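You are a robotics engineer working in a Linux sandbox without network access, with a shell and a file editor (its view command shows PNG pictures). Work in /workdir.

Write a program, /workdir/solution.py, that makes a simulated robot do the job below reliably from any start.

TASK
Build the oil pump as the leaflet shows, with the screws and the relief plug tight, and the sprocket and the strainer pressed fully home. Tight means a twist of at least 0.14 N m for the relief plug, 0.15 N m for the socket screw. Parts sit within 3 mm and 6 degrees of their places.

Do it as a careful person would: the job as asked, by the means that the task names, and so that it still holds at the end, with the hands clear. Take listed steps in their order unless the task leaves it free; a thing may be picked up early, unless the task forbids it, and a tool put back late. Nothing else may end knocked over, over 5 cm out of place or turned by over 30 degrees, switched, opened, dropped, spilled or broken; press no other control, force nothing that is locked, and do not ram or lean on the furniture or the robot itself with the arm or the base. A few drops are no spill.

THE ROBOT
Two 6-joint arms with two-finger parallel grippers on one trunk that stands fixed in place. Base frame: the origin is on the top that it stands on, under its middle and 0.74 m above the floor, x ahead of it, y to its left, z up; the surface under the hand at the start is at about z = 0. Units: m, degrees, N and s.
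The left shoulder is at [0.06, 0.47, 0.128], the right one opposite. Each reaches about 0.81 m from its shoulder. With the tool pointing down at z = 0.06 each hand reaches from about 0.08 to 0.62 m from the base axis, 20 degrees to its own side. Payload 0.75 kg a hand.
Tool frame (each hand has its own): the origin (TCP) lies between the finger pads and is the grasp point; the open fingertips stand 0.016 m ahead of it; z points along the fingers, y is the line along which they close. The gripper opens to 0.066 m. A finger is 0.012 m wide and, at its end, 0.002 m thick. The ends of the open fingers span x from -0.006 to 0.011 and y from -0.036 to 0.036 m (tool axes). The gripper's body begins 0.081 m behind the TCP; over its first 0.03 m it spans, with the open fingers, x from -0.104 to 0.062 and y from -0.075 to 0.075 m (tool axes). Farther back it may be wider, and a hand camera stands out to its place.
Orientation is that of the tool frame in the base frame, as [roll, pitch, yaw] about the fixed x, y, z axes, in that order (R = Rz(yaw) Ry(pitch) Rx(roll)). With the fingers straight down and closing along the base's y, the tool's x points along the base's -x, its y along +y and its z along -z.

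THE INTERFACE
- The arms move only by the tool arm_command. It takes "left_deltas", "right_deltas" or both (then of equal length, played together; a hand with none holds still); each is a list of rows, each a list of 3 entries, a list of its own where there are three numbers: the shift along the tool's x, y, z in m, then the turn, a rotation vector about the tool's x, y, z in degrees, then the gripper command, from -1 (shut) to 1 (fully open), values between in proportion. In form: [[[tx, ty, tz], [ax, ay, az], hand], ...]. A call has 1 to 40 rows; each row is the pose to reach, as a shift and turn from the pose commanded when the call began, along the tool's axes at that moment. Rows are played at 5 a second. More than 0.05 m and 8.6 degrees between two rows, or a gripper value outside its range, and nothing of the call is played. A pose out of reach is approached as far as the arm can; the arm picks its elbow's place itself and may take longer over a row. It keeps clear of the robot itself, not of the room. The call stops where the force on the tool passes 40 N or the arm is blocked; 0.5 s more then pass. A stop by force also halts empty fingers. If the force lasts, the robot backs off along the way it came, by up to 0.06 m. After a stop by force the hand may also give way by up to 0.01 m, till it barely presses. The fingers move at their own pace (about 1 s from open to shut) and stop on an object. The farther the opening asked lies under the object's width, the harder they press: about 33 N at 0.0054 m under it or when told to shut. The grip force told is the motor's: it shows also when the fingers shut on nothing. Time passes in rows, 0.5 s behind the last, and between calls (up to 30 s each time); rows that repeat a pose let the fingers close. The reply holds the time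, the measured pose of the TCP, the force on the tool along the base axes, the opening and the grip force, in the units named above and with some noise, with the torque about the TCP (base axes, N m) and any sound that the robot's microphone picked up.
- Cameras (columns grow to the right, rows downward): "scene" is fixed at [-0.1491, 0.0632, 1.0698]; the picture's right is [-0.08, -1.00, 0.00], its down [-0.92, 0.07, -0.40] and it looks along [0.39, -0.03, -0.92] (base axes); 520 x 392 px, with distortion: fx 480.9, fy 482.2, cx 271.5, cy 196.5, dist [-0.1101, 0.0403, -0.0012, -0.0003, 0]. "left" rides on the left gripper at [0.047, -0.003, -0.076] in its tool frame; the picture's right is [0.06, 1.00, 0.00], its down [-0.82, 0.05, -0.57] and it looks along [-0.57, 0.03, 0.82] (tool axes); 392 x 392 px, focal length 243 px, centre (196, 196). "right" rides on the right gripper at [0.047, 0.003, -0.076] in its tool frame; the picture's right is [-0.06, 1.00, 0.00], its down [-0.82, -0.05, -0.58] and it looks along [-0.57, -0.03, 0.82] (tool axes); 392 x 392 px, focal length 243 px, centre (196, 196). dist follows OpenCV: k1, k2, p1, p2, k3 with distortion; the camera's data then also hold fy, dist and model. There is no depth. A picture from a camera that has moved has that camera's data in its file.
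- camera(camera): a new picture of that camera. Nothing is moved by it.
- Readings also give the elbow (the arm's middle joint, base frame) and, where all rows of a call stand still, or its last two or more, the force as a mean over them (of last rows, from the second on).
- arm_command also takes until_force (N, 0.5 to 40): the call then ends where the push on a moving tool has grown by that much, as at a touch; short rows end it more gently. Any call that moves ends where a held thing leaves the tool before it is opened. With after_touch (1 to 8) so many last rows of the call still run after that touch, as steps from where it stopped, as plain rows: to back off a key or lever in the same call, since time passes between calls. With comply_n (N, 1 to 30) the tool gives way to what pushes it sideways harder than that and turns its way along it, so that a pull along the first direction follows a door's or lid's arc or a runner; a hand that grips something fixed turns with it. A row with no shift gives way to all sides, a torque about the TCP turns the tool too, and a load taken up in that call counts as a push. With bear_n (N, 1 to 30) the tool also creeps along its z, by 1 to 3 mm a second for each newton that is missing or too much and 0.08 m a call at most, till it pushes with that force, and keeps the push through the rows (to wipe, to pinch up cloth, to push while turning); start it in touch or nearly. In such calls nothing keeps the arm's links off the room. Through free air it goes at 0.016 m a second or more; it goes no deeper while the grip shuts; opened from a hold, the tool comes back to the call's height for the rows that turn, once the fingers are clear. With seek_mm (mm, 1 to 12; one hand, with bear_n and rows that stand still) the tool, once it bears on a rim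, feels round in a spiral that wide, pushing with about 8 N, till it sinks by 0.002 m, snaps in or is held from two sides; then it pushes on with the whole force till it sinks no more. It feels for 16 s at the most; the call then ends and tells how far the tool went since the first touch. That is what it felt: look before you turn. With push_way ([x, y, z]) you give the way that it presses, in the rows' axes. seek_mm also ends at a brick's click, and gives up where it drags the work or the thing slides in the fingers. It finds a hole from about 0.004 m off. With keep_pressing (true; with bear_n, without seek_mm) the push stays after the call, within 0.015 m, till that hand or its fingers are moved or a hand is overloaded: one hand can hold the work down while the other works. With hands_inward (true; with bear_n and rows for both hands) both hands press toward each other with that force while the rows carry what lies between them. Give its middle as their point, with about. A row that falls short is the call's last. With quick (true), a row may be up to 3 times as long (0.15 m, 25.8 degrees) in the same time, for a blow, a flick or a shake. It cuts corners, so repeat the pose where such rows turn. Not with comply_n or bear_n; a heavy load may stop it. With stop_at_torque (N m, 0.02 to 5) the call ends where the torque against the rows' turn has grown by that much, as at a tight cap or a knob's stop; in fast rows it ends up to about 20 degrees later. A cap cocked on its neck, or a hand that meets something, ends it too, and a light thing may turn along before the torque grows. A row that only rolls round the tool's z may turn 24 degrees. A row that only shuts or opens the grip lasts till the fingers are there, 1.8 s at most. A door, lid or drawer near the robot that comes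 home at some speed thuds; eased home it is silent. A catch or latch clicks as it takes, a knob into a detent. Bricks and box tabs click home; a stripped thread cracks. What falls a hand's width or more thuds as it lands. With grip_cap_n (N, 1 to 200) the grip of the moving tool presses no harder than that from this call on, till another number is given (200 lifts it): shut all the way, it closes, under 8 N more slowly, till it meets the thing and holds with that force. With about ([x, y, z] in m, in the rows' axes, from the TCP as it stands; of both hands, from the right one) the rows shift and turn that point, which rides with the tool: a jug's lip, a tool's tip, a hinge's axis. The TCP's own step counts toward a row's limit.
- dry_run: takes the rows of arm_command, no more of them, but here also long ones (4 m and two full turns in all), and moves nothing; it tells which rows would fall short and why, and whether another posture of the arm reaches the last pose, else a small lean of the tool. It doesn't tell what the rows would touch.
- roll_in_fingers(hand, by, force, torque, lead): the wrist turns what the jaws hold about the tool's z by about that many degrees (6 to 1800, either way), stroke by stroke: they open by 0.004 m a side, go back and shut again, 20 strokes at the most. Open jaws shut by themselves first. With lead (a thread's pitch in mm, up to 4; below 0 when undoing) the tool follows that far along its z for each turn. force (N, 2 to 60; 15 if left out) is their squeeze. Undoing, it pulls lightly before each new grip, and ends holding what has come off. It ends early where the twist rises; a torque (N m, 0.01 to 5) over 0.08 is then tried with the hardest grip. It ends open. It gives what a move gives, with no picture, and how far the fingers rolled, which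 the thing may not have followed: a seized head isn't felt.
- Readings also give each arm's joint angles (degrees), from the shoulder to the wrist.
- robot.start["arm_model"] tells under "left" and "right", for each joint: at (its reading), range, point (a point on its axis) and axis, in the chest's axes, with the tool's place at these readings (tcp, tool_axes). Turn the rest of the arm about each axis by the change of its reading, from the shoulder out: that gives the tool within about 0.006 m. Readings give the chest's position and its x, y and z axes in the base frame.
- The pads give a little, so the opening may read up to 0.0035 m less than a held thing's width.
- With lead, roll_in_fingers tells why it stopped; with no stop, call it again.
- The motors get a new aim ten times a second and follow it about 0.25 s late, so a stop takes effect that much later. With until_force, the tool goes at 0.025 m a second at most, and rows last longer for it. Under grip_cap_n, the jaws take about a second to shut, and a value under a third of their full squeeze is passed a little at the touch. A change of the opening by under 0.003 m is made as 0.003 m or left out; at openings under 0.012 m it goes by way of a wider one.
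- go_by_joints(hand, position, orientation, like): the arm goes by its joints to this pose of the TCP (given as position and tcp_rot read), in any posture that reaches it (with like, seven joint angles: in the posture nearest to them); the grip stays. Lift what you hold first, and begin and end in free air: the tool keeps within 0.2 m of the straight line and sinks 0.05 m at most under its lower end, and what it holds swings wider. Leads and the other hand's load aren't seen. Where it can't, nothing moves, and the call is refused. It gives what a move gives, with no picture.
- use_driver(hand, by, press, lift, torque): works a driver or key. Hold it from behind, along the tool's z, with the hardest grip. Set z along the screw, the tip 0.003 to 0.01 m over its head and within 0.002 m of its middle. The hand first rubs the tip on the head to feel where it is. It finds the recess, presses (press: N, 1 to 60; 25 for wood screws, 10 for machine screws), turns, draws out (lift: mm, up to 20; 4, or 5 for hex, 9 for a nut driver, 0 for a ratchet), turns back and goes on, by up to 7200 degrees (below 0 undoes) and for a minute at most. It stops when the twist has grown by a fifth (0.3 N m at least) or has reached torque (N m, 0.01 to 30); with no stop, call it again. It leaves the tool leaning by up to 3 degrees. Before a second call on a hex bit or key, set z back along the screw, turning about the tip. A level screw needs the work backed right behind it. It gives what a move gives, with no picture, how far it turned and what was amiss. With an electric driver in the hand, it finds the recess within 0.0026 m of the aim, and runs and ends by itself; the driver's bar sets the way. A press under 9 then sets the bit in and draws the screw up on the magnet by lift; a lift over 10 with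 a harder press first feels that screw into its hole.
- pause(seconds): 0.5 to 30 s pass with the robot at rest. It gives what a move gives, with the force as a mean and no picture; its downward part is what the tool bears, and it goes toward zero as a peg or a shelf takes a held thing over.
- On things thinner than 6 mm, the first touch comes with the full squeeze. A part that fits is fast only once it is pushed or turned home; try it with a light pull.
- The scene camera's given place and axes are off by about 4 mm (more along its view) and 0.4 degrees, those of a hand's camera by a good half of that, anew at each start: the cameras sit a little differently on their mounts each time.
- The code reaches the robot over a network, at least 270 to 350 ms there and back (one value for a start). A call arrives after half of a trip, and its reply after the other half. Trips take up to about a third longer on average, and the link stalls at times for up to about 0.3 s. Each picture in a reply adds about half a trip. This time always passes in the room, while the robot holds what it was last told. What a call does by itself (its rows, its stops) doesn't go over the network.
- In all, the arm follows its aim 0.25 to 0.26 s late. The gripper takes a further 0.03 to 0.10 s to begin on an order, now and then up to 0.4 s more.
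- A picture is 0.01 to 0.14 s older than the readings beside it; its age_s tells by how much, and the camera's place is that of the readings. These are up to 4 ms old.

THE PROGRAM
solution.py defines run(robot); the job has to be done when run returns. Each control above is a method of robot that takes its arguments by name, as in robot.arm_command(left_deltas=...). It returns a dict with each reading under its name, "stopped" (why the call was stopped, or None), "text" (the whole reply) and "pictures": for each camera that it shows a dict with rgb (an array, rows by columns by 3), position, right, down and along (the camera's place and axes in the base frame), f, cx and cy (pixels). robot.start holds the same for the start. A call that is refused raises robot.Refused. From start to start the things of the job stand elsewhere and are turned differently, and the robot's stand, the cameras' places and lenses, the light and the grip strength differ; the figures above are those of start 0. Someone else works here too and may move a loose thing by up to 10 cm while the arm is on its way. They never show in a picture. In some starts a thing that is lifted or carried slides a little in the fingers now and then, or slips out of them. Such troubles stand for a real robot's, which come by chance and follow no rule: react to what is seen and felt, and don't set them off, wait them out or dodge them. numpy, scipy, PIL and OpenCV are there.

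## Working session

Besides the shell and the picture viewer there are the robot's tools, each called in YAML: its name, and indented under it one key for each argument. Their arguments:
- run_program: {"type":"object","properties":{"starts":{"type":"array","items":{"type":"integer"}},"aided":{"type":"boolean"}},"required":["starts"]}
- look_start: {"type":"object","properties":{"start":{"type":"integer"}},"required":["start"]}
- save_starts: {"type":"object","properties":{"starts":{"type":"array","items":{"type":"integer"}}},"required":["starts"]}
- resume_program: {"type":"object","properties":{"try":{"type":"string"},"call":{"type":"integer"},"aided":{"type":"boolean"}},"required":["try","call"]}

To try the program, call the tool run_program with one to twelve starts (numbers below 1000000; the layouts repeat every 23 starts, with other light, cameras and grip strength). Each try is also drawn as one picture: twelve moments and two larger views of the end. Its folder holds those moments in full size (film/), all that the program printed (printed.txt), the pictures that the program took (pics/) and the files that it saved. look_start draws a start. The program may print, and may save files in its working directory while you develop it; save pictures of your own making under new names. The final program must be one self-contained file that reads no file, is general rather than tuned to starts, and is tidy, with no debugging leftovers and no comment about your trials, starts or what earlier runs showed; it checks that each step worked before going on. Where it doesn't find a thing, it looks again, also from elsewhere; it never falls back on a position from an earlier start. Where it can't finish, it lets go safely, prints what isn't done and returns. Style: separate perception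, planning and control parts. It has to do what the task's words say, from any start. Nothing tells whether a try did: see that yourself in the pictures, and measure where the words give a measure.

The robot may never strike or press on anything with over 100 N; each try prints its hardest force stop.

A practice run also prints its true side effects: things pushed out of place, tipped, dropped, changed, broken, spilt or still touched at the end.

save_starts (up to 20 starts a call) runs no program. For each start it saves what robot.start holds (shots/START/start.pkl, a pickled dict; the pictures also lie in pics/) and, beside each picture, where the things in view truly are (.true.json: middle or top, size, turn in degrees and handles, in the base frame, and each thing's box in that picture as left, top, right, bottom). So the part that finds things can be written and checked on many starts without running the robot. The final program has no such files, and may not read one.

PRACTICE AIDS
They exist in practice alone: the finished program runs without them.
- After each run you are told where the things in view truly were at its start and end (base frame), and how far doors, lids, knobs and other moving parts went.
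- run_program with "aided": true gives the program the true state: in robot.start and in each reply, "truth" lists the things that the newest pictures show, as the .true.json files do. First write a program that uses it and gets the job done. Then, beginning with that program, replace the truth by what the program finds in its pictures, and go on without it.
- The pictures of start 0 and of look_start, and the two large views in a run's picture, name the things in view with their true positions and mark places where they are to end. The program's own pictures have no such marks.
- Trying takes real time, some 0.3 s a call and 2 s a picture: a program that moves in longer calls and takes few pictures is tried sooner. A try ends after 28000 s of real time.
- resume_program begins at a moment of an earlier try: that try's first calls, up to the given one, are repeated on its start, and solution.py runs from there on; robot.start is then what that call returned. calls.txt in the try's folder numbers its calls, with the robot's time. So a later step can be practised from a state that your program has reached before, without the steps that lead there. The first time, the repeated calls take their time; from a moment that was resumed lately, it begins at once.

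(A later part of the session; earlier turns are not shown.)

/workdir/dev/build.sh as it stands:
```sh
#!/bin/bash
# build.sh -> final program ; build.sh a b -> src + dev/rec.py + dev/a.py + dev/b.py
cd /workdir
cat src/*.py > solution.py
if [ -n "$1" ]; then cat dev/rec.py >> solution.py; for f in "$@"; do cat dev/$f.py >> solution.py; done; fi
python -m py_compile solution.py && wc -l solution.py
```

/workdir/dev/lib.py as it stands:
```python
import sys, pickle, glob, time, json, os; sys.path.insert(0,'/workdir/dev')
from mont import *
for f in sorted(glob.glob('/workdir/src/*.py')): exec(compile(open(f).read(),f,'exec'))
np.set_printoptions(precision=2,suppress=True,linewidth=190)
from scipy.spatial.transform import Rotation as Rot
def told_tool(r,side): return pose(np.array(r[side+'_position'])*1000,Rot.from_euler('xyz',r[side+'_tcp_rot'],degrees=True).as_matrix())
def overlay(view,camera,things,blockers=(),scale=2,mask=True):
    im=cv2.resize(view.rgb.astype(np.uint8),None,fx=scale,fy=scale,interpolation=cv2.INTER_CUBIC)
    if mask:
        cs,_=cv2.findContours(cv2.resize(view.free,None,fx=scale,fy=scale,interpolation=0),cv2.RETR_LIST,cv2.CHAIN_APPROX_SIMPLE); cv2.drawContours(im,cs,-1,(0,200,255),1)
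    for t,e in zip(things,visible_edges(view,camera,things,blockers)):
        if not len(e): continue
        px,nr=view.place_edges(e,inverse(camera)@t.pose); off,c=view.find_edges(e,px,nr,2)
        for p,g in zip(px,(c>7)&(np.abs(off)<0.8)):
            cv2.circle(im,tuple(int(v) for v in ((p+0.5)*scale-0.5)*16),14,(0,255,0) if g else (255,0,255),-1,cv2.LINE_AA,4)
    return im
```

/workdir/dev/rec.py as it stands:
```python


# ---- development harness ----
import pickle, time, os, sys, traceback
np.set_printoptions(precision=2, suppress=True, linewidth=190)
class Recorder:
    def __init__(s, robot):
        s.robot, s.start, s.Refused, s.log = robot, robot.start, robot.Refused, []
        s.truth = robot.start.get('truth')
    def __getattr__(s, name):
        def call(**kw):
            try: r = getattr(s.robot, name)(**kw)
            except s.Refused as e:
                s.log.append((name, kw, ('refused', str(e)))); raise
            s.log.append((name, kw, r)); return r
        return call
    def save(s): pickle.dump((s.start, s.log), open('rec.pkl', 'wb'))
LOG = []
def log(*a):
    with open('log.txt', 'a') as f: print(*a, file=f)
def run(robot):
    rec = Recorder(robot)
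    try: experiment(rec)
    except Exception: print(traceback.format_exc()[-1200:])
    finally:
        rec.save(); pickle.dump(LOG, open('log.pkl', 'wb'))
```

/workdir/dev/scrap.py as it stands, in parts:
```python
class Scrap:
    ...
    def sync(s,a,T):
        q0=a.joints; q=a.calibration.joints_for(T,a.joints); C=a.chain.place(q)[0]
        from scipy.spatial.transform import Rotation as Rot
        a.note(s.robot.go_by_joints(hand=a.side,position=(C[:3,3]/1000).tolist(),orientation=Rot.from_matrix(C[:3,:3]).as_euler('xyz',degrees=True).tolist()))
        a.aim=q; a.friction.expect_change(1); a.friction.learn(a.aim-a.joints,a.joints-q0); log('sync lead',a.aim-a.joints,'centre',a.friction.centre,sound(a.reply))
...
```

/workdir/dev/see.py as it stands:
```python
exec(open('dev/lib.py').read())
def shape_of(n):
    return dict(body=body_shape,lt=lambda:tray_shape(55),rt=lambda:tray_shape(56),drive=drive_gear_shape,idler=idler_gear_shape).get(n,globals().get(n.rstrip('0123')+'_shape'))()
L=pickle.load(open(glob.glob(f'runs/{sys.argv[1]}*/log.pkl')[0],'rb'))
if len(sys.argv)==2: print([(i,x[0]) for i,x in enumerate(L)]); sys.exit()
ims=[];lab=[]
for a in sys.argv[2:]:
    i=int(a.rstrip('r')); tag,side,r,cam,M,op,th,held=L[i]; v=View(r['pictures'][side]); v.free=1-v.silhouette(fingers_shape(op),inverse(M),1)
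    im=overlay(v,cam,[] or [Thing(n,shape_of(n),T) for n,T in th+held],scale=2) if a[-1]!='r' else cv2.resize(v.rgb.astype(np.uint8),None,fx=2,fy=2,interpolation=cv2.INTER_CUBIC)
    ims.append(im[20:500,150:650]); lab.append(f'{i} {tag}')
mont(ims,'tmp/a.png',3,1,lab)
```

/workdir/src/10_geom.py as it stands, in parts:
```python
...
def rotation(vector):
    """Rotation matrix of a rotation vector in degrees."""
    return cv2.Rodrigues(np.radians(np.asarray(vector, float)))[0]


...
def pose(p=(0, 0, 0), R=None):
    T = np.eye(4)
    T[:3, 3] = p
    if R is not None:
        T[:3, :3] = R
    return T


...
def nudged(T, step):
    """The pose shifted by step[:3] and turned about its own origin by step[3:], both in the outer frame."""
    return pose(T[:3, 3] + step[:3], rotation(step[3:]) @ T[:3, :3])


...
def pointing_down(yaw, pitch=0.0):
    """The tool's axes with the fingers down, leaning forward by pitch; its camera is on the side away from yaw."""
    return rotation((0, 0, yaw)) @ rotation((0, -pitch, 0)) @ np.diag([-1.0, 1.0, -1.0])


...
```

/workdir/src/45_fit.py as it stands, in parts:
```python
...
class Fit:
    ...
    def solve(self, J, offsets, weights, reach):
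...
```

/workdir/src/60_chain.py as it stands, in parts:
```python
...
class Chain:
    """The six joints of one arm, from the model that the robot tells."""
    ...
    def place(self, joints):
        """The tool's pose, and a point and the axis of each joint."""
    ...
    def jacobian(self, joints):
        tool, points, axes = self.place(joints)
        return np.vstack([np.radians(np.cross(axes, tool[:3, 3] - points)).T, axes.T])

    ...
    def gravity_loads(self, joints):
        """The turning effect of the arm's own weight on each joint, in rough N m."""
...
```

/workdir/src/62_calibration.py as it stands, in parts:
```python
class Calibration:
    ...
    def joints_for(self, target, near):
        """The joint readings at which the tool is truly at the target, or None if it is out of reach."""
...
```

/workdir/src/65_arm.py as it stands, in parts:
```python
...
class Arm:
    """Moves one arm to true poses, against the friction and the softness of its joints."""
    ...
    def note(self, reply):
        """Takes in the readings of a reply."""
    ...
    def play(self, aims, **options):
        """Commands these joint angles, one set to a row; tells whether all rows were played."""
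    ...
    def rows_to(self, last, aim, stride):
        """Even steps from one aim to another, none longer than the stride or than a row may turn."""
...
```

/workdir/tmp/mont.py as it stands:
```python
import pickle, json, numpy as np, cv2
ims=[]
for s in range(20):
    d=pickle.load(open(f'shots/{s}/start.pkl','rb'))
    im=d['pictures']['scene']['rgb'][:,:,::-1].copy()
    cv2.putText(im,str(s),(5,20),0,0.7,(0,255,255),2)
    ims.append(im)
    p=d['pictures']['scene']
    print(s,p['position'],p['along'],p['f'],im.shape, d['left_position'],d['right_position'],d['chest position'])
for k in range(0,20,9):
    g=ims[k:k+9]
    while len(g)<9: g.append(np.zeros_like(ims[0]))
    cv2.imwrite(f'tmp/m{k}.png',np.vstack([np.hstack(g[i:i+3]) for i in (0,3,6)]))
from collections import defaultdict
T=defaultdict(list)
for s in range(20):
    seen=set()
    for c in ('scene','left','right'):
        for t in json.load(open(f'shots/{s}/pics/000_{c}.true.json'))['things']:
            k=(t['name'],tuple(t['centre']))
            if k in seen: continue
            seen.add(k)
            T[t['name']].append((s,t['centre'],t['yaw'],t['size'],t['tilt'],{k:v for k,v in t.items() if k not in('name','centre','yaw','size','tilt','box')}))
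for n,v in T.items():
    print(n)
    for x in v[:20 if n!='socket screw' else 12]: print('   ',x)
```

```bash
cd /workdir && cut -c1-230 runs/022_start10/log.txt | grep -v -e 'truth dowel' -e 'truth relief' -e '^ *$' | tail -70; python dev/see.py 022
```

```text
grip 66 65.9 0.1 None
5 look pick far (0.86, 414, array([ 0.43,  0.79, -0.43, -0.16,  0.23, -0.05]))
grip 24 23.7 0.2 None
settle 3 [ 0.09 -0.02  0.16] [0.03 0.22 0.15]
11 look pick near (0.83, 313, array([ 0.17,  0.24,  0.02, -0.07,  0.03,  0.05]))
settle 6 [ 1.01 -0.7   0.65] [ 0.56  0.06 -0.04]
grip 0 11.1 32.9 None
20 look gripped (0.73, 94, array([-0.08, -0.3 , -0.17, -0.05, -0.01, -0.03]))
in hand [ 0.86  0.85 88.7 ]
lift [-0.88 -0.82  5.63] [ 0.8 -0.9 -6.2] 11.1
lift [-2.18 -0.17 10.62] [-0.7 -0.1 -6.9] 11.1
lift [-1.62 -0.42 18.84] [ 0.7  0.  -6.7] 11.1
25 look lifted (0.86, 206, array([ 0.14,  0.04,  0.05,  0.08, -0.02,  0.02]))
inhand [-2.27 -0.3   0.07 -0.57 -1.83 -0.58] 0.93 103 [0.2  0.18 0.65 0.23 0.22 0.26]
28 look place far (0.89, 328, array([ 0.43, -0.85, -0.58,  0.02,  0.14, -0.08]))
settle 6 [ 0.46  5.85 -5.68] [ 1.14  0.25 -0.16]
36 look place near (0.81, 337, array([ 0.19,  0.37,  0.49,  0.06,  0.02, -0.04]))
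settle 6 [-1.05  4.22 -5.05] [ 0.43  0.57 -0.44]
43 down -3 [-0.02  1.27 -3.72  0.62  0.01 -0.29] [-0.2  2.7 16. ] 11.299999999999999  
44 down -8 [ 0.55 -1.25 -5.14 -0.02 -0.35 -0.33] [ 4.1 -7.9 23.3] 11.299999999999999  
45 down -11 [ 0.64 -1.88 -6.7  -0.35 -0.45 -0.59] [ 3.7 -5.4 23.7] 11.299999999999999  
46 down -13 [ 0.54 -1.98 -8.   -0.5  -0.44 -0.61] [ 3.8 -6.2 22.8] 11.5  
47 down -15 [  0.64  -1.8  -10.61  -0.43  -0.4   -0.61] [ 1.6 -2.  20.9] 11.799999999999999  
48 down -18 [  0.72  -2.93 -13.5   -0.43  -0.39  -0.63] [ 3.7 -4.9 22.4] 11.799999999999999  
49 down -22 [  0.81  -3.88 -16.67  -0.53  -0.51  -0.64] [ 3.  -5.5 24.7] 11.799999999999999  
50 down -26 [  0.89  -3.21 -20.59  -0.47  -0.5   -0.64] [ 3.8 -5.1 23.5] 11.799999999999999  
51 look in (0.72, 291, array([-0.33,  0.06, -0.12,  0.  ,  0.07,  0.01]))
   truth drive gear [ 0. 14. 82.] -118.0 11 [0.031, 0.132]
grip 24 23.7 0.0 None
lifted by [-2.5   3.85 23.61  1.56  0.96  0.11] centre [ 0.44  0.17  0.17 -0.04  0.4  -0.38]
grip 66 65.3 0.1 None
55 look released (0.64, 632, array([ 0.16,  0.27,  0.06,  0.1 , -0.07,  0.06]))
   truth drive gear [  1. -11.  53.] -151.0 79 [0.02, 0.085]
58 look pick far (0.82, 240, array([-0.05, -0.19, -0.84, -0.51,  0.21, -0.01]))
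  moved cover [ 0.11 -0.3   0.    0.02 -0.01  0.46] 0.82
grip 39 39.5 0.0 None
settle 6 [ 0.15 -1.09 -0.41] [-0.05 -0.33 -0.04]
67 look pick near (0.72, 150, array([ 0.05, -0.15,  0.06, -0.11,  0.11,  0.  ]))
  moved cover [-0.11  0.24 -0.    0.01 -0.01  0.19] 0.72
settle 6 [ 0.34 -0.97 -0.56] [ 0.15  0.41 -0.32]
grip 0 27.5 32.6 None
76 look gripped None
in hand [15.18  0.3  28.45]
lift [ 0.01 -0.95  3.17] [ 5.5  0.7 -6.4] 27.5
lift [-0.81 -0.72  7.35] [ 0.2 -0.4 -7.9] 27.5
lift [-0.34 -0.66 15.17] [ 1.1 -1.3 -7.7] 27.5
81 look lifted None
inhand [ 0.17 -0.46  0.37  0.33 -0.43  0.3 ] 0.58 98 [0.1  0.05 0.15 0.16 0.14 0.14]
saved f after call 82
84 look place far (0.6, 153, array([ 0.62, -2.04, -0.2 ,  0.03, -0.4 ,  0.49]))
settle 4 [ 0.01 -0.05 -0.6 ] [ 0.28 -0.17 -0.43]
90 look place near (0.65, 191, array([ 0.41,  0.17, -0.16,  0.06, -0.08,  0.14]))
settle 4 [-0.26  0.03 -0.51] [ 0.35 -0.12 -0.21]
inhand [ 0.02  0.09 -0.07  0.52 -0.01  0.03] 0.59 91 [0.11 0.06 0.16 0.17 0.16 0.15]
[-0.41 -0.36  2.06  0.43 -0.58 -0.33]
dipped [-0.42 -0.33 -8.21  1.67  0.12 -0.69] [ 0.5  0.8 -3.9]
105 look in (0.61, 178, array([ 0.1 , -0.14, -0.02,  0.06,  0.01,  0.04]))
   truth drive gear [  1. -11.  53.] -151.0 79 [0.02, 0.085]
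   truth pump cover [ -1.   1. 112.] -91.0 2 [0.097, 0.128]
saved g after call 105
[(0, 'pick far'), (1, 'pick near'), (2, 'gripped'), (3, 'lifted'), (4, 'inhand'), (5, 'place far'), (6, 'place near'), (7, 'in'), (8, 'released'), (9, 'pick far'), (10, 'pick near'), (11, 'gripped'), (12, 'lifted'), (13, 'inhand'), (14, 'place far'), (15, 'place near'), (16, 'inhand'), (17, 'in')]
```

```bash
cd /workdir && cat > dev/an8.py <<'E'
exec(open('dev/lib.py').read())
def trace(run,side,st0,aim=None):
    st,rec=pickle.load(open(glob.glob(f'runs/{run}*/rec.pkl')[0],'rb'))
    class Rb: start=st0
    a=Arm(Rb,side); a.note(st if side+'_position' in st else st0); aim=a.joints if aim is None else aim; C=a.chain.place(aim)[0]; out=[]
    for i,(name,kw,r) in enumerate(rec):
        if name=='camera' or isinstance(r,tuple): continue
        rows=kw.get(side+'_deltas'); aims=[]
        if rows:
            for row in rows: aim=a.chain.solve(C@pose(np.array(row[0])*1000,rotation(row[1])),aim); aims.append(aim)
        elif name=='go_by_joints' and kw['hand']==side:
            a2=np.array(r[side+'_joint angles'])[Chain.JOINTS]
            aim=a.chain.solve(pose(np.array(kw['position'])*1000,Rot.from_euler('xyz',kw['orientation'],degrees=True).as_matrix()),a2); aims=[aim]
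        elif name!='pause': continue
        C=a.chain.place(aim)[0]; q0=a.joints; a.note(r); tau=a.chain.jacobian(a.joints).T@np.r_[a.force*0.0573,a.torque]
        out.append((i+1,name,np.array(aims) if aims else aim[None],q0,a.joints,tau,r['clock']))
    return out,a
if __name__=='__main__':
    sys.modules.setdefault('solution',sys.modules['__main__'])
    st0,_=pickle.load(open('runs/014_start10/rec.pkl','rb'))
    class U(pickle.Unpickler):
        def find_class(s,m,n): return globals().get(n) or (type(n,(),{}) if n=='Scrap' else super().find_class(m,n))
    s=U(open(sys.argv[5],'rb')).load(); A=s.L if sys.argv[2]=='left' else s.R
    o,a=trace(sys.argv[1],sys.argv[2],st0,A.aim); a,b=map(int,sys.argv[3:5])
    for i,name,aims,q0,q1,tau,t in o:
        if a<=i<b: print(i,len(aims),'push',aims[-min(2,len(aims))]-q0,'got',q1-q0,'lead',aims[-1]-q1)
    print(q1)
E
python dev/an8.py 022 left 22 44 runs/020_start10/e.pkl
```

```text
22 2 push [-0.26 -1.61 -1.35  0.36  1.31 -0.35] got [-0.02 -0.58 -0.48  0.03  1.29 -0.05] lead [-0.24 -1.03 -0.87  0.33  0.02 -0.3 ]
23 2 push [-0.24 -1.72 -1.86  0.33  1.71 -0.31] got [-0.01 -0.61 -1.12  0.    1.72 -0.06] lead [-0.23 -1.12 -0.74  0.33 -0.01 -0.25]
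24 3 push [-0.25 -3.4  -5.04  0.26  6.61 -0.3 ] got [-0.01 -2.16 -4.25  0.01  6.44 -0.02] lead [-0.25 -1.25 -0.79  0.25  0.16 -0.28]
27 12 push [ 34.62  26.62 -31.96   0.25   6.97   3.91] got [ 33.88  24.57 -33.01   0.32   6.09   4.5 ] lead [ 0.74  2.05  1.06 -0.07  0.88 -0.59]
29 2 push [ 1.29  3.02  2.85 -0.42 -0.38 -0.8 ] got [ 0.01  0.06  1.12 -0.1  -1.36  0.5 ] lead [ 1.28  2.97  1.72 -0.32  0.99 -1.3 ]
30 4 push [ 1.5   3.41  2.96 -0.04  0.58 -1.67] got [ 0.4   2.6   2.82 -0.5   0.11 -1.5 ] lead [ 0.81  0.24 -0.28  0.46  0.47  0.14]
31 4 push [ 1.19  0.6  -1.1   0.73  1.04  0.4 ] got [ 0.04  0.26 -0.32  0.04  0.34  0.22] lead [ 0.79  0.34 -0.44  0.43  0.48 -0.05]
32 4 push [ 0.5   0.6  -1.22  1.13  1.02 -0.38] got [-0.14  0.35 -0.48  0.37  0.59 -0.3 ] lead [ 0.64  0.25 -0.32  0.42  0.26 -0.08]
33 4 push [ 1.46 -0.75  0.36 -0.04 -0.52  0.65] got [ 0.39 -0.11  0.16 -0.59 -0.45  0.39] lead [ 0.62 -0.14  0.2   0.56  0.02 -0.05]
34 4 push [ 0.5  -0.81  0.36  1.1  -0.31  0.19] got [-0.12 -0.03  0.05  0.21 -0.13  0.03] lead [ 0.62 -0.21  0.3   0.47 -0.01 -0.22]
35 4 push [ 0.5  -0.9   0.36  1.13 -0.32 -0.38] got [-0.05 -0.01  0.02  0.08  0.   -0.04] lead [ 0.55 -0.23  0.34  0.56 -0.06 -0.34]
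37 4 push [ 0.5  -0.77  0.36  0.95 -0.39 -0.38] got [-0.06 -0.08  0.1   0.1  -0.11 -0.18] lead [ 0.56 -0.1   0.26  0.6  -0.06 -0.2 ]
38 4 push [ 0.5  -0.83  0.36  1.01 -0.46  0.02] got [-0.05 -0.02  0.02  0.1  -0.03 -0.08] lead [ 0.55 -0.15  0.33  0.58 -0.14 -0.2 ]
39 4 push [ 0.5  -0.91  0.36  1.07 -0.54  0.11] got [-0.01 -0.07  0.1   0.12 -0.12  0.17] lead [ 0.52 -0.1   0.25  0.53 -0.04 -0.44]
40 4 push [ 0.5  -0.99  0.36  1.05 -0.6  -0.81] got [-0.05 -0.04  0.03  0.36 -0.13 -0.71] lead [ 0.55 -0.13  0.32  0.19 -0.01  0.25]
41 4 push [ 0.5  -1.05  0.36  0.85 -0.59  0.46] got [ 0.03 -0.01  0.01  0.02 -0.04  0.22] lead [ 0.48 -0.14  0.35  0.25 -0.01 -0.02]
42 4 push [ 0.5  -1.13  0.36  0.86 -0.64  0.36] got [ 0.04 -0.09  0.12 -0.06 -0.15  0.07] lead [ 0.46 -0.06  0.24  0.27  0.12 -0.05]
43 2 push [ 1.14  1.33 -0.32 -0.55 -0.19  0.77] got [ 0.41  0.33 -0.36 -0.57 -0.09  0.71] lead [ 0.73  0.99  0.04  0.02 -0.11  0.06]
[ 59.85  13.12  92.79   1.97  78.01 148.35]
```

```bash
cd /workdir && python dev/see.py 022 4 5r 6r 13 14 17
```

```text
(no output)
```

View /workdir/tmp/a.png

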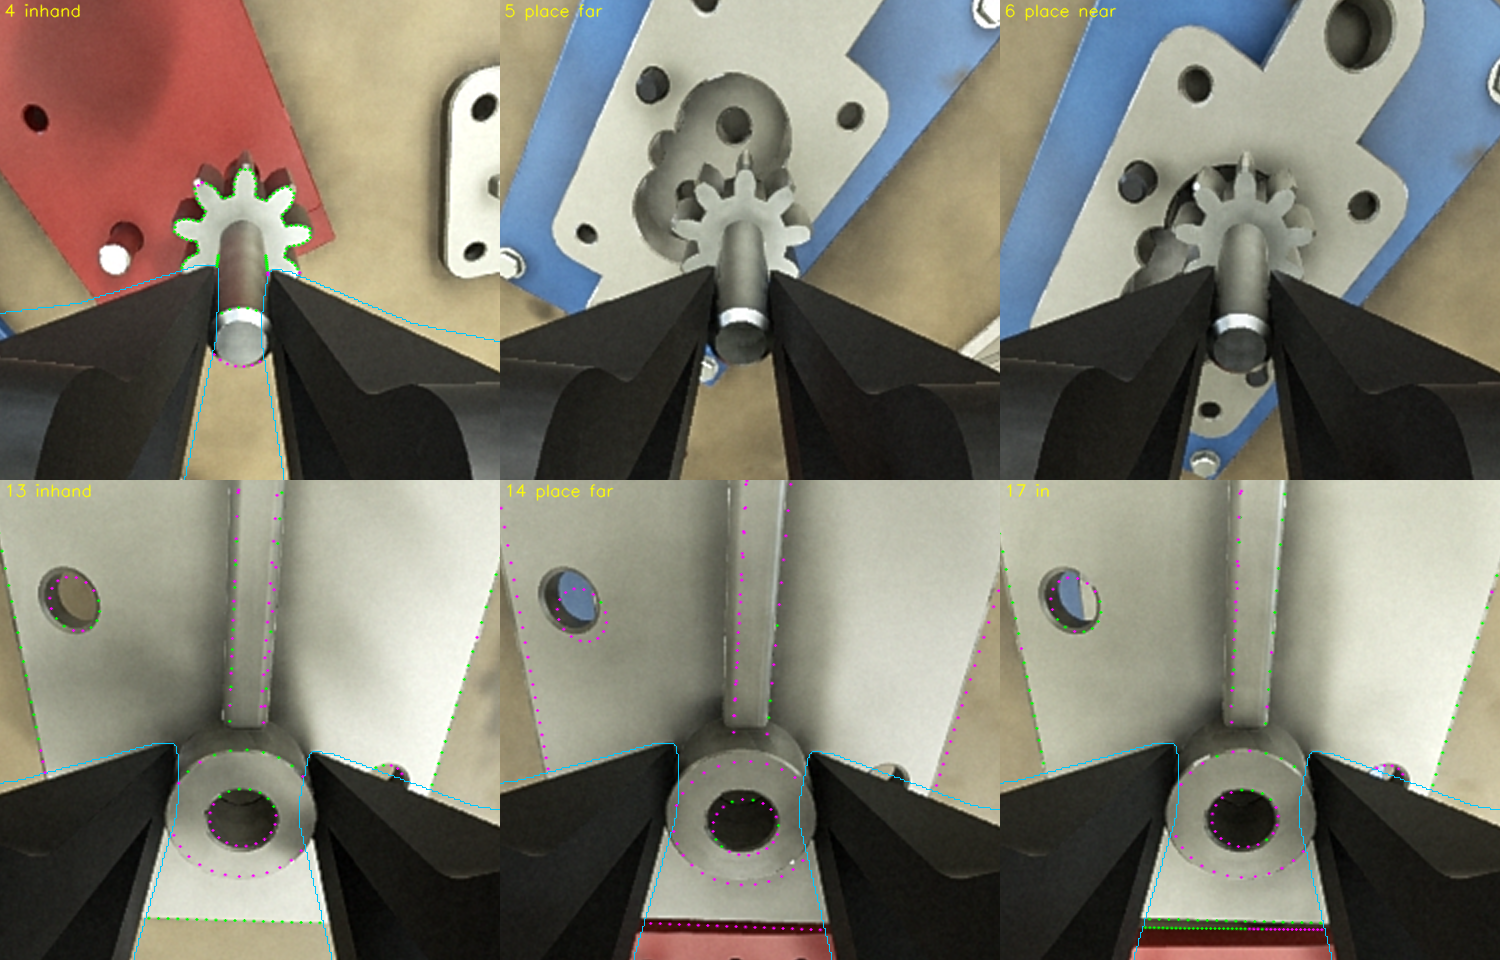

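```bash
cd /workdir
cat > dev/exp20.py <<'E'
def experiment(robot):
    rng=np.random.default_rng(int(abs(robot.start['left_position'][0])*1e4))
    s=Scrap(robot); B=s.body.pose[:3,3]
    s.sync(s.R,pose((200,-350,250),pointing_down(0))); s.sync(s.L,pose((200,350,250),pointing_down(0)))
    for a in (s.L,s.R):
        k=1 if a is s.L else -1; n=0
        while n<9:
            p=np.array([rng.uniform(50,330),k*rng.uniform(-80 if a is s.L else -100,450),rng.uniform(215,230)])
            T=pose(p+(0,0,0 if a is s.R else -60),pointing_down(rng.uniform(-90,90),rng.uniform(-10,30)))
            if p[0]<150 and abs(p[1])<250: continue
            q=a.calibration.joints_for(T,a.joints)
            if q is None or (q<a.chain.limits[:,0]+8).any() or (q>a.chain.limits[:,1]-8).any() or q[2]<35 or abs(q[4])<20: continue
            n+=1; a.play(a.rows_to(a.aim,q,40)+[q]); a.play([q]*3)
            for j in range(2):
                d=rng.choice([-1,1],6)*rng.uniform(1.5,2.5,6)*(1,1.2,1,1,1,1); d[1:3]=np.abs(d[1:3])*(-1,1)*rng.choice([-1,1])
                for sg in (1,-1): a.play(a.rows_to(a.aim,q+sg*d,15)+[q+sg*d]*2)
            a.note(robot.pause(seconds=1)); a.note(robot.pause(seconds=4))
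        s.sync(a,pose((200,k*350,250),pointing_down(0)))
E
dev/build.sh scrap exp20
```

```text
1079 solution.py
```

run_program:
  starts: [3,7,10]
  aided: true

```text
start 3: the program ran to its end; ended at 339 s after 148 calls; force stops 0; side effects: none; picture: runs/023_start3/film.png
truly, at the start (base frame, m): drive gear middle [0.25, 0.349, 0.05], turned -90.0 degrees; relief piston middle [0.225, -0.104, 0.015], turned -90.0 degrees; relief spring middle [0.225, -0.14, 0.015], turned -90.0 degrees; pump cover middle [0.338, 0.475, 0.014], turned -105.0 degrees; shaft seal middle [0.082, -0.259, 0.005], turned -81.0 degrees; relief plug middle [0.175, -0.178, 0.019], turned -90.0 degrees; chain sprocket middle [0.243, -0.317, 0.009], turned -93.0 degrees; oil strainer middle [0.16, 0.35, 0.044], turned -90.0 degrees; socket screw middle [0.157, -0.14, 0.018], turned -90.0 degrees; socket screw middle [0.157, -0.104, 0.018], turned -90.0 degrees; socket screw middle [0.191, -0.14, 0.018], turned -90.0 degrees; socket screw middle [0.191, -0.104, 0.018], turned -90.0 degrees; leaflet middle [0.405, 0.022, 0.133], turned -88.0 degrees; hex key middle [0.257, -0.178, 0.07], turned -90.0 degrees
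truly, at the end (base frame, m): idler pin middle [0.25, 0.295, 0.023], turned -90.0 degrees; drive gear middle [0.25, 0.349, 0.05], turned -90.0 degrees; idler gear middle [0.219, 0.475, 0.012], turned -54.0 degrees; relief piston middle [0.225, -0.104, 0.015], turned -90.0 degrees; relief spring middle [0.225, -0.14, 0.015], turned -90.0 degrees; pump cover middle [0.338, 0.475, 0.014], turned -105.0 degrees; shaft seal middle [0.082, -0.259, 0.005], turned -81.0 degrees; relief plug middle [0.175, -0.178, 0.019], turned -90.0 degrees; chain sprocket middle [0.243, -0.317, 0.009], turned -93.0 degrees; oil strainer middle [0.16, 0.35, 0.044], turned -90.0 degrees; socket screw middle [0.157, -0.14, 0.018], turned -90.0 degrees; socket screw middle [0.157, -0.104, 0.018], turned -90.0 degrees; socket screw middle [0.191, -0.14, 0.018], turned -90.0 degrees; socket screw middle [0.191, -0.104, 0.018], turned -90.0 degrees; hex key middle [0.257, -0.178, 0.07], turned -90.0 degrees; leaflet middle [0.407, 0.022, 0.133], turned -88.0 degrees

start 7: the program ran to its end; ended at 334 s after 148 calls; force stops 0; side effects: none; picture: runs/023_start7/film.png
truly, at the start (base frame, m): idler pin middle [0.3, 0.295, 0.023], turned -90.0 degrees; drive gear middle [0.3, 0.349, 0.05], turned -90.0 degrees; idler gear middle [0.08, 0.327, 0.012], turned -55.0 degrees; relief piston middle [0.275, -0.104, 0.015], turned -90.0 degrees; relief spring middle [0.275, -0.14, 0.015], turned -90.0 degrees; shaft seal middle [0.097, -0.188, 0.005], turned -55.0 degrees; relief plug middle [0.225, -0.178, 0.019], turned -90.0 degrees; chain sprocket middle [0.167, -0.314, 0.009], turned -101.0 degrees; oil strainer middle [0.21, 0.35, 0.044], turned -90.0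 degrees; socket screw middle [0.207, -0.14, 0.018], turned -90.0 degrees; socket screw middle [0.207, -0.104, 0.018], turned -90.0 degrees; socket screw middle [0.241, -0.14, 0.018], turned -90.0 degrees; socket screw middle [0.241, -0.104, 0.018], turned -90.0 degrees; hex key middle [0.307, -0.178, 0.07], turned -90.0 degrees; leaflet middle [0.527, 0.108, 0.133], turned -82.0 degrees
truly, at the end (base frame, m): idler pin middle [0.3, 0.295, 0.023], turned -90.0 degrees; drive gear middle [0.3, 0.349, 0.05], turned -90.0 degrees; idler gear middle [0.08, 0.327, 0.012], turned -55.0 degrees; relief piston middle [0.275, -0.104, 0.015], turned -90.0 degrees; relief spring middle [0.275, -0.14, 0.015], turned -90.0 degrees; pump cover middle [0.302, 0.455, 0.014], turned -98.0 degrees; shaft seal middle [0.097, -0.188, 0.005], turned -55.0 degrees; relief plug middle [0.225, -0.178, 0.019], turned -90.0 degrees; chain sprocket middle [0.167, -0.314, 0.009], turned -101.0 degrees; oil strainer middle [0.21, 0.35, 0.044], turned -90.0 degrees; socket screw middle [0.207, -0.14, 0.018], turned -90.0 degrees; socket screw middle [0.207, -0.104, 0.018], turned -90.0 degrees; socket screw middle [0.241, -0.14, 0.018], turned -90.0 degrees; socket screw middle [0.241, -0.104, 0.018], turned -90.0 degrees; hex key middle [0.307, -0.178, 0.07], turned -90.0 degrees; leaflet middle [0.527, 0.108, 0.133], turned -82.0 degrees

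start 10: the program ran to its end; ended at 325 s after 149 calls; force stops 0; side effects: none; picture: runs/023_start10/film.png
truly, at the start (base frame, m): idler pin middle [0.3, 0.295, 0.023], turned -90.0 degrees; drive gear middle [0.3, 0.349, 0.05], turned -90.0 degrees; idler gear middle [0.25, 0.49, 0.012], turned -119.0 degrees; relief piston middle [0.275, -0.104, 0.015], turned -90.0 degrees; relief spring middle [0.275, -0.14, 0.015], turned -90.0 degrees; pump cover middle [0.359, 0.479, 0.014], turned -105.0 degrees; shaft seal middle [0.049, -0.214, 0.005], turned -100.0 degrees; relief plug middle [0.225, -0.178, 0.019], turned -90.0 degrees; chain sprocket middle [0.368, -0.254, 0.009], turned -99.0 degrees; oil strainer middle [0.21, 0.35, 0.044], turned -90.0 degrees; socket screw middle [0.207, -0.14, 0.018], turned -90.0 degrees; socket screw middle [0.207, -0.104, 0.018], turned -90.0 degrees; socket screw middle [0.241, -0.14, 0.018], turned -90.0 degrees; socket screw middle [0.241, -0.104, 0.018], turned -90.0 degrees; hex key middle [0.307, -0.178, 0.07], turned -90.0 degrees; leaflet middle [0.526, 0.022, 0.133], turned -91.0 degrees
truly, at the end (base frame, m): idler pin middle [0.3, 0.295, 0.023], turned -90.0 degrees; drive gear middle [0.3, 0.349, 0.05], turned -90.0 degrees; idler gear middle [0.25, 0.49, 0.012], turned -119.0 degrees; relief piston middle [0.275, -0.104, 0.015], turned -90.0 degrees; relief spring middle [0.275, -0.14, 0.015], turned -90.0 degrees; pump cover middle [0.359, 0.479, 0.014], turned -105.0 degrees; shaft seal middle [0.049, -0.214, 0.005], turned -100.0 degrees; relief plug middle [0.225, -0.178, 0.019], turned -90.0 degrees; chain sprocket middle [0.368, -0.254, 0.009], turned -99.0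 degrees; oil strainer middle [0.21, 0.35, 0.044], turned -90.0 degrees; socket screw middle [0.207, -0.14, 0.018], turned -90.0 degrees; socket screw middle [0.207, -0.104, 0.018], turned -90.0 degrees; socket screw middle [0.241, -0.14, 0.018], turned -90.0 degrees; socket screw middle [0.241, -0.104, 0.018], turned -90.0 degrees; hex key middle [0.307, -0.178, 0.07], turned -90.0 degrees
```

```bash
cd /workdir && cat > dev/an9.py <<'E'
exec(open('dev/an8.py').read().split("if __name__")[0])
for run in ('023_start3','023_start7','023_start10'):
  st0,_=pickle.load(open(f'runs/{run}/rec.pkl','rb'))
  for side in ('left','right'):
    o,a=trace(run,side,st0); rows=[]
    o=[x for x in o if x[0]>2]
    for i,name,aims,q0,q1,tau,t in o:
        if name=='arm_command' and np.abs(q1-q0).min()>0.5 and np.abs(q1-q0).max()<8: rows.append((aims[-1]-q1,np.sign(q1-q0),a.chain.gravity_loads(q1),q1))
    lead,sg,G,q=map(np.array,zip(*rows)); out=[]
    for j in range(6):
        A=np.c_[np.ones(len(lead)),sg[:,j],G[:,j]] if j in (1,2,3,4) else np.c_[np.ones(len(lead)),sg[:,j],0*G[:,j]]
        c=np.linalg.lstsq(A,lead[:,j],rcond=1e-6)[0]; out.append((*c,(lead[:,j]-A@c).std(),G[:,j].mean(),G[:,j].std()))
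    print(run,side,len(lead)); print(np.array(out).T)
print('rows: const, band, gain, resid, Gmean, Gstd')
for i,name,aims,q0,q1,tau,t in o[:18]: print(name[:3],len(aims),'got',q1-q0,'lead',aims[-1]-q1)
E
python dev/an9.py
```

```text
023_start3 left 26
[[ 0.01  0.11  1.56  0.04 -0.12  0.05]
 [ 0.15  0.59  0.4   0.17  0.24  0.13]
 [ 0.   -0.19 -0.55 -0.88 -0.32  0.  ]
 [ 0.24  0.27  0.22  0.08  0.19  0.25]
 [ 0.    4.35  3.37  0.12 -0.    0.  ]
 [ 0.    2.11  0.07  0.1   0.07  0.  ]]
023_start3 right 29
[[ 0.16 -0.09 -0.19  0.01 -0.02  0.19]
 [ 0.01  0.43  0.45  0.19  0.18  0.14]
 [ 0.   -0.13 -0.08 -0.61 -0.96  0.  ]
 [ 0.47  0.28  0.29  0.13  0.23  0.44]
 [ 0.    2.59  3.38  0.1  -0.03  0.  ]
 [ 0.    2.25  0.11  0.1   0.09  0.  ]]
023_start7 left 27
[[-0.26 -0.17  0.44 -0.03 -0.28 -0.3 ]
 [ 0.13  0.46  0.44  0.14  0.18  0.05]
 [ 0.   -0.17 -0.2  -0.76 -0.33  0.  ]
 [ 0.38  0.33  0.17  0.23  0.17  0.49]
 [ 0.    2.57  3.43  0.06  0.04  0.  ]
 [ 0.    2.94  0.14  0.1   0.11  0.  ]]
023_start7 right 30
[[-0.06 -0.04 -0.41  0.09  0.07 -0.1 ]
 [ 0.1   0.42  0.42  0.23  0.17  0.09]
 [ 0.   -0.15 -0.01 -0.32 -0.95  0.  ]
 [ 0.22  0.18  0.16  0.13  0.19  0.28]
 [ 0.    2.95  3.57  0.06  0.14  0.  ]
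 [ 0.    1.58  0.09  0.08  0.09  0.  ]]
023_start10 left 28
[[ 0.05 -0.03  0.68  0.02 -0.02  0.06]
 [ 0.2   0.36  0.4   0.11  0.21  0.08]
 [ 0.   -0.15 -0.34 -0.68 -0.09  0.  ]
 [ 0.18  0.19  0.13  0.15  0.11  0.28]
 [ 0.    2.2   3.36  0.06  0.02  0.  ]
 [ 0.    1.26  0.1   0.2   0.1   0.  ]]
023_start10 right 27
[[ 0.05  0.06  0.52 -0.03 -0.06  0.06]
 [-0.    0.36  0.39  0.17  0.25  0.12]
 [ 0.   -0.18 -0.28 -0.22 -0.15  0.  ]
 [ 0.29  0.22  0.14  0.18  0.13  0.25]
 [ 0.    1.92  3.48 -0.05  0.09  0.  ]
 [ 0.    2.15  0.09  0.13  0.1   0.  ]]
rows: const, band, gain, resid, Gmean, Gstd
pau 1 got [-0.11 -0.13  0.44 -0.05 -0.35 -0.11] lead [-0.13 -0.41 -0.36 -0.05 -0.07 -0.24]
pau 1 got [-0.01 -0.01  0.02 -0.01 -0.01 -0.01] lead [-0.12 -0.4  -0.39 -0.05 -0.06 -0.23]
pau 1 got [-0.03 -0.09  0.06 -0.02 -0.07 -0.02] lead [-0.1  -0.31 -0.45 -0.02  0.01 -0.21]
pau 1 got [-0.03  0.   -0.   -0.02 -0.   -0.02] lead [-0.07 -0.31 -0.44 -0.01  0.01 -0.2 ]
pau 1 got [-0.01 -0.03 -0.   -0.01  0.   -0.01] lead [-0.06 -0.29 -0.44  0.    0.   -0.19]
pau 1 got [0. 0. 0. 0. 0. 0.] lead [-0.06 -0.29 -0.44  0.    0.   -0.19]
pau 1 got [-0.03 -0.05  0.05  0.03 -0.03 -0.02] lead [-0.02 -0.24 -0.49 -0.03  0.03 -0.17]
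pau 1 got [ 0.03 -0.03  0.02 -0.03 -0.04  0.02] lead [-0.05 -0.21 -0.51 -0.    0.07 -0.18]
pau 1 got [ 0.01  0.01 -0.04  0.01  0.02  0.01] lead [-0.06 -0.21 -0.47 -0.01  0.05 -0.19]
pau 1 got [0. 0. 0. 0. 0. 0.] lead [-0.06 -0.21 -0.47 -0.01  0.05 -0.19]
pau 1 got [ 0.02 -0.   -0.02 -0.02  0.01  0.01] lead [-0.08 -0.21 -0.45  0.01  0.03 -0.21]
pau 1 got [0. 0. 0. 0. 0. 0.] lead [-0.08 -0.21 -0.45  0.01  0.03 -0.21]
pau 1 got [-0.    0.02 -0.02  0.    0.03  0.  ] lead [-0.08 -0.23 -0.43  0.01  0.01 -0.21]
pau 1 got [ 0.   -0.   -0.02 -0.    0.01  0.  ] lead [-0.08 -0.23 -0.42  0.01 -0.01 -0.21]
pau 1 got [0. 0. 0. 0. 0. 0.] lead [-0.08 -0.23 -0.42  0.01 -0.01 -0.21]
pau 1 got [0. 0. 0. 0. 0. 0.] lead [-0.08 -0.23 -0.42  0.01 -0.01 -0.21]
pau 1 got [-0.02  0.   -0.    0.01  0.   -0.04] lead [-0.07 -0.23 -0.42 -0.   -0.01 -0.16]
pau 1 got [0. 0. 0. 0. 0. 0.] lead [-0.07 -0.23 -0.42 -0.   -0.01 -0.16]
```

```bash
cd /workdir && cat > dev/an10.py <<'E'
exec(open('dev/lib.py').read())
def trace(run,side,mode):
    st,rec=pickle.load(open(glob.glob(f'runs/{run}*/rec.pkl')[0],'rb'))
    class Rb: start=st
    a=Arm(Rb,side); aim=a.joints; C=a.chain.place(aim)[0]; out=[]
    for i,(name,kw,r) in enumerate(rec):
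        if name=='camera' or isinstance(r,tuple): continue
        rows=kw.get(side+'_deltas'); aims=[]; q0=a.joints
        if rows:
            As=a.read[:3,:3] if mode&1 else C[:3,:3]; Ar=a.read[:3,:3] if mode&2 else C[:3,:3]
            for row in rows: T=nudged(C,np.r_[As@row[0]*1000,Ar@row[1]]); aim=a.chain.solve(T,aim); aims.append(aim)
            C=T
        elif name=='go_by_joints' and kw['hand']==side:
            C=pose(np.array(kw['position'])*1000,Rot.from_euler('xyz',kw['orientation'],degrees=True).as_matrix())
            aim=a.chain.solve(C,np.array(r[side+'_joint angles'])[Chain.JOINTS]); aims=[aim]
        a.note(r)
        if aims: out.append((i+1,name,np.array(aims),q0,a.joints,None,r['clock']))
    return out,a
def fit(run,side,mode):
    o,a=trace(run,side,mode); rows=[]
    for i,name,aims,q0,q1,tau,t in o:
        if i>2 and name=='arm_command' and np.abs(q1-q0).min()>0.5 and np.abs(q1-q0).max()<8: rows.append((aims[-1]-q1,np.sign(q1-q0),a.chain.gravity_loads(q1),q1))
    lead,sg,G,q=map(np.array,zip(*rows)); out=[]
    for j in range(6):
        A=np.c_[np.ones(len(lead)),sg[:,j],G[:,j]*(j in (1,3,4))]
        c=np.linalg.lstsq(A,lead[:,j],rcond=1e-6)[0]; out.append((*c,(lead[:,j]-A@c).std()))
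    return np.array(out).T
if __name__=='__main__':
  for mode in range(4):
    print(mode,np.mean([fit(run,side,mode)[3] for run in ('023_start3','023_start7','023_start10') for side in ('left','right')],0))
E
python dev/an10.py
```

```text
0 [0.3  0.25 0.19 0.15 0.17 0.33]
1 [0.48 0.33 0.85 0.18 0.85 0.51]
2 [1.04 0.58 0.81 0.73 0.8  1.04]
3 [1.   0.62 0.94 0.72 0.97 0.94]
```

```bash
cd /workdir && python - <<'E'
exec(open('dev/an10.py').read().split("if __name__")[0])
o,a=trace('023_start3','right',0)
band=np.array([.2,.5,.4,.17,.22,.15])
for i,name,aims,q0,q1,tau,t in o[:34]:
    print(i,len(aims),q1.round(0),'got',(q1-q0).round(1),'lead',aims[-1]-q1)
E
```

```text
1 1 [ 40. -32. 116.   0.  97.  40.] got [  3.7 -22.2  30.9   0.   -8.5   3.8] lead [ 0.38 -0.69  0.14 -0.03 -0.24  0.36]
76 10 [ 69.   4.  88.  -7.  96. 133.] got [ 28.4  36.4 -28.2  -7.3  -0.7  93.2] lead [-0.19 -0.13 -1.24 -0.2   0.28 -0.21]
77 3 [ 69.   4.  88.  -7.  97. 133.] got [ 0.   0.  -0.1  0.   0.  -0. ] lead [-0.19 -0.18 -1.16 -0.2   0.26 -0.21]
78 4 [ 67.   6.  86.  -5.  95. 132.] got [-1.6  2.3 -1.5  1.9 -2.  -1.7] lead [-0.32 -0.02 -1.47  0.03  0.47 -0.2 ]
79 5 [ 70.   3.  88.  -9.  98. 134.] got [ 2.9 -3.4  1.8 -3.8  3.8  2.7] lead [ 0.23 -1.55  0.22 -0.31  0.24  0.43]
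80 4 [ 70.   6.  85.  -5.  99. 131.] got [ 0.2  3.8 -2.8  3.8  0.6 -3.4] lead [ 0.05 -0.66 -0.43  0.02  0.16 -0.22]
81 5 [ 67.   2.  89.  -9.  94. 135.] got [-3.6 -3.9  3.5 -3.7 -4.5  4.1] lead [ 0.23 -1.3  -0.48 -0.41  0.12  0.52]
84 9 [76.  9. 82. -9. 89. 81.] got [  8.7   6.7  -6.8   0.2  -5.7 -53.8] lead [-0.03 -0.43 -0.42 -0.04 -0.65 -0.36]
85 3 [76.  9. 82. -9. 89. 81.] got [-0.   0.  -0.1 -0.   0.  -0. ] lead [-0.03 -0.47 -0.33 -0.04 -0.67 -0.36]
86 4 [ 77.   8.  83. -10.  90.  83.] got [ 2.  -0.9  1.  -1.6  1.   1.5] lead [ 0.24 -1.78  0.36 -0.35 -0.13  0.17]
87 5 [73. 11. 81. -7. 87. 79.] got [-4.2  2.9 -1.9  3.4 -3.  -4. ] lead [-0.03 -0.19 -1.    0.18 -0.29  0.08]
88 5 [77.  8. 84. -7. 90. 79.] got [ 3.8 -2.8  2.2  0.3  2.8  0. ] lead [ 0.51 -1.61  0.06 -0.08  0.42  0.32]
89 6 [ 74.  11.  81. -10.  86.  83.] got [-3.5  2.4 -2.2 -3.5 -3.3  3.8] lead [-0.18 -0.14 -1.06 -0.5  -0.1   0.09]
92 5 [70. 17. 71.  8. 98. 59.] got [ -3.7   6.3 -10.3  18.5  11.9 -23.5] lead [-0.13  0.01 -1.5   0.25  0.65 -0.1 ]
93 3 [70. 17. 71.  8. 98. 59.] got [-0.   0.  -0.1  0.  -0.  -0. ] lead [-0.11 -0.01 -1.44  0.22  0.65 -0.1 ]
94 3 [ 67.  20.  68.  11. 100.  61.] got [-2.7  3.1 -2.4  2.6  2.4  1.3] lead [ 0.07 -0.17 -1.2   0.08  0.29  0.36]
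95 4 [72. 16. 72.  6. 96. 57.] got [ 4.8 -4.4  3.8 -4.7 -4.  -3.1] lead [ 0.22 -1.58 -0.57 -0.13  0.22 -0.09]
96 4 [68. 16. 72. 10. 97. 61.] got [-3.8 -0.2  0.2  4.1  0.2  3.9] lead [-0.12 -0.57 -0.59  0.47  0.09  0.13]
97 4 [ 71.  19.  68.   6. 100.  57.] got [ 2.9  3.7 -4.4 -3.8  3.7 -4.7] lead [ 0.24 -0.16 -0.9  -0.17  0.23  0.09]
100 15 [ 10. -46. 129.   4.  98.  79.] got [-61.5 -65.7  61.4  -2.5  -2.   22. ] lead [ 1.13 -0.95  0.54 -0.27 -0.24  1.21]
101 3 [ 10. -46. 129.   4.  98.  79.] got [ 0.  -0.   0.1  0.  -0.   0. ] lead [ 1.13 -0.93  0.48 -0.28 -0.2   1.21]
102 3 [ 12. -45. 128.   6. 100.  77.] got [ 2.6  1.6 -0.8  1.7  1.5 -1.4] lead [ 0.65 -0.29 -0.38  0.17 -0.04  0.28]
103 4 [  8. -49. 131.   2.  97.  82.] got [-3.9 -4.1  2.6 -3.9 -2.8  4.5] lead [ 0.36 -0.6   0.43 -0.26 -0.56  0.47]
104 4 [ 12. -44. 128.   6. 100.  78.] got [ 3.9  4.5 -2.6  4.   2.6 -4.2] lead [ 0.69  0.04 -0.71  0.12  0.07  0.37]
105 4 [  9. -50. 132.   1.  97.  82.] got [-3.7 -5.5  3.2 -4.4 -2.7  4.3] lead [ 0.17 -0.29  0.11  0.02 -0.35 -0.08]
108 18 [ 69. -26. 117.  -0.  87.  10.] got [ 60.9  23.8 -14.7  -1.6  -9.7 -71.8] lead [ 0.27  0.31 -1.29 -0.14 -0.22  0.1 ]
109 3 [ 69. -26. 117.  -0.  87.  10.] got [ 0.  0. -0. -0. -0.  0.] lead [ 0.26  0.29 -1.24 -0.13 -0.18  0.1 ]
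110 4 [ 68. -27. 118.  -2.  88.   8.] got [-1.4 -1.3  1.2 -1.3  1.2 -1.6] lead [ 0.05 -0.52 -0.25 -0.44  0.25  0.15]
111 5 [ 71. -24. 115.   1.  85.  12.] got [ 3.3  3.4 -3.3  2.8 -3.1  3.2] lead [-0.03  0.3  -1.3   0.04  0.01  0.14]
112 4 [ 72. -28. 118.   1.  85.  12.] got [ 0.3 -3.6  2.7  0.1 -0.2  0. ] lead [ 0.52 -0.82  0.07 -0.12 -0.29  0.35]
113 5 [ 68. -23. 115.  -2.  89.   9.] got [-3.9  4.6 -2.9 -3.1  3.6 -2.8] lead [-0.48 -0.17 -0.95 -0.18  0.31 -0.52]
116 18 [ 51.  -9. 103.  -1.  88. 122.] got [-16.9  13.9 -11.8   1.2  -0.7 113.4] lead [-0.09 -0.12 -1.18 -0.1   0.07  0.39]
117 3 [ 51.  -9. 103.  -1.  88. 122.] got [-0. -0. -0.  0. -0. -0.] lead [-0.07 -0.12 -1.14 -0.13  0.12  0.41]
118 4 [ 52.  -6. 100.   1.  86. 125.] got [ 1.7  2.9 -2.7  1.9 -1.8  2.5] lead [ 0.26 -0.33 -0.9   0.33 -0.28  0.28]
```

```bash
cd /workdir && python - <<'E'
exec(open('dev/an10.py').read().split("if __name__")[0])
band=np.array([.18,.47,.42,.17,.22,.13]); R=[]
for run in ('023_start3','023_start7','023_start10'):
  for side in ('left','right'):
    o,a=trace(run,side,0); last=np.zeros(6); seq=[]
    for i,name,aims,q0,q1,tau,t in o:
        mv=q1-q0
        if name!='arm_command' or np.abs(mv).max()<0.5: continue
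        G=a.chain.gravity_loads(q1); c=np.array([0,-.165,-.15,-.55,-.45,0])*G
        r=aims[-1]-q1-c-band*np.sign(mv); e=a.chain.jacobian(q1)@r
        seq.append((np.abs(mv).max()>8,np.abs(mv).min()>0.5,e,r,a.chain.jacobian(q1)@(aims[-1]-aims[max(-3,-len(aims))])))
    big=np.array([s[2] for s in seq if s[0]]); sm=np.array([s[2] for s in seq if not s[0] and s[1]])
    print(run,side,'big',big.std(0),'small',sm.std(0),'mean',sm.mean(0)[:3])
    R+= [(s[2],t[2],s[0],t[4]) for s,t in zip(seq,seq[1:]) if t[1] and not t[0]]
A,B,big,step=map(np.array,zip(*R))
print('autocorr',[round(np.corrcoef(A[:,k],B[:,k])[0,1],2) for k in range(6)])
print('vs step',[round(np.corrcoef(step[:,k],B[:,k])[0,1],2) for k in range(6)])
print(np.corrcoef(B.T))
E
```

```text
023_start3 left big [1.81 0.87 1.94 0.23 0.14 0.18] small [1.21 0.9  2.02 0.25 0.15 0.14] mean [-0.25  0.47 -0.9 ]
023_start3 right big [1.64 1.03 1.43 0.21 0.18 0.12] small [0.94 0.76 1.37 0.23 0.15 0.18] mean [-0.44  0.43 -0.29]
023_start7 left big [0.31 0.72 1.57 0.18 0.17 0.16] small [0.46 0.33 1.7  0.32 0.2  0.25] mean [ 0.43  0.41 -0.55]
023_start7 right big [0.42 0.58 0.69 0.12 0.09 0.14] small [0.67 0.57 0.78 0.17 0.13 0.15] mean [-0.33 -0.24 -0.51]
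023_start10 left big [0.57 0.45 0.62 0.21 0.16 0.15] small [0.47 0.58 0.67 0.16 0.15 0.13] mean [-0.13 -0.1  -0.22]
023_start10 right big [0.62 0.67 1.12 0.16 0.16 0.18] small [0.89 0.65 0.95 0.2  0.16 0.2 ] mean [-0.27 -0.13 -0.51]
autocorr [np.float64(0.11), np.float64(0.2), np.float64(-0.15), np.float64(-0.19), np.float64(0.05), np.float64(-0.13)]
vs step [np.float64(nan), np.float64(nan), np.float64(nan), np.float64(nan), np.float64(nan), np.float64(nan)]
[[ 1.    0.03  0.04 -0.11 -0.02 -0.08]
 [ 0.03  1.   -0.1  -0.05 -0.11  0.09]
 [ 0.04 -0.1   1.   -0.28 -0.38  0.03]
 [-0.11 -0.05 -0.28  1.    0.2   0.1 ]
 [-0.02 -0.11 -0.38  0.2   1.   -0.09]
 [-0.08  0.09  0.03  0.1  -0.09  1.  ]]
numpy/lib/_function_base_impl.py:3065: RuntimeWarning: invalid value encountered in divide
  c /= stddev[:, None]
numpy/lib/_function_base_impl.py:3066: RuntimeWarning: invalid value encountered in divide
  c /= stddev[None, :]
```

```bash
cd /workdir
cat > dev/exp21.py <<'E'
def experiment(robot):
    s=Scrap(robot); a=s.L
    s.sync(s.R,pose((200,-350,250),pointing_down(0))); s.sync(a,pose((220,120,170),pointing_down(-60)))
    q=a.aim; d=np.array([.45,.8,-.75,.5,-.5,.5])
    for n in (1,6,20,60,160):
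        E=[]
        for rep in range(6):
            for sg in (1,-1):
                a.play(list(np.linspace(a.aim,q+sg*d,n+1)[1:])+[q+sg*d]); E.append(a.chain.jacobian(q)@(a.joints-q))
        E=np.array(E).reshape(-1,2,6)
        log(n,'step',np.linalg.norm((a.chain.jacobian(q)@d)[:3])*2/n,'sd',np.sqrt(E.var(0,ddof=1).mean(0)),'mean',E.mean(0).ravel())
E
dev/build.sh scrap exp21
```

```text
1072 solution.py
```

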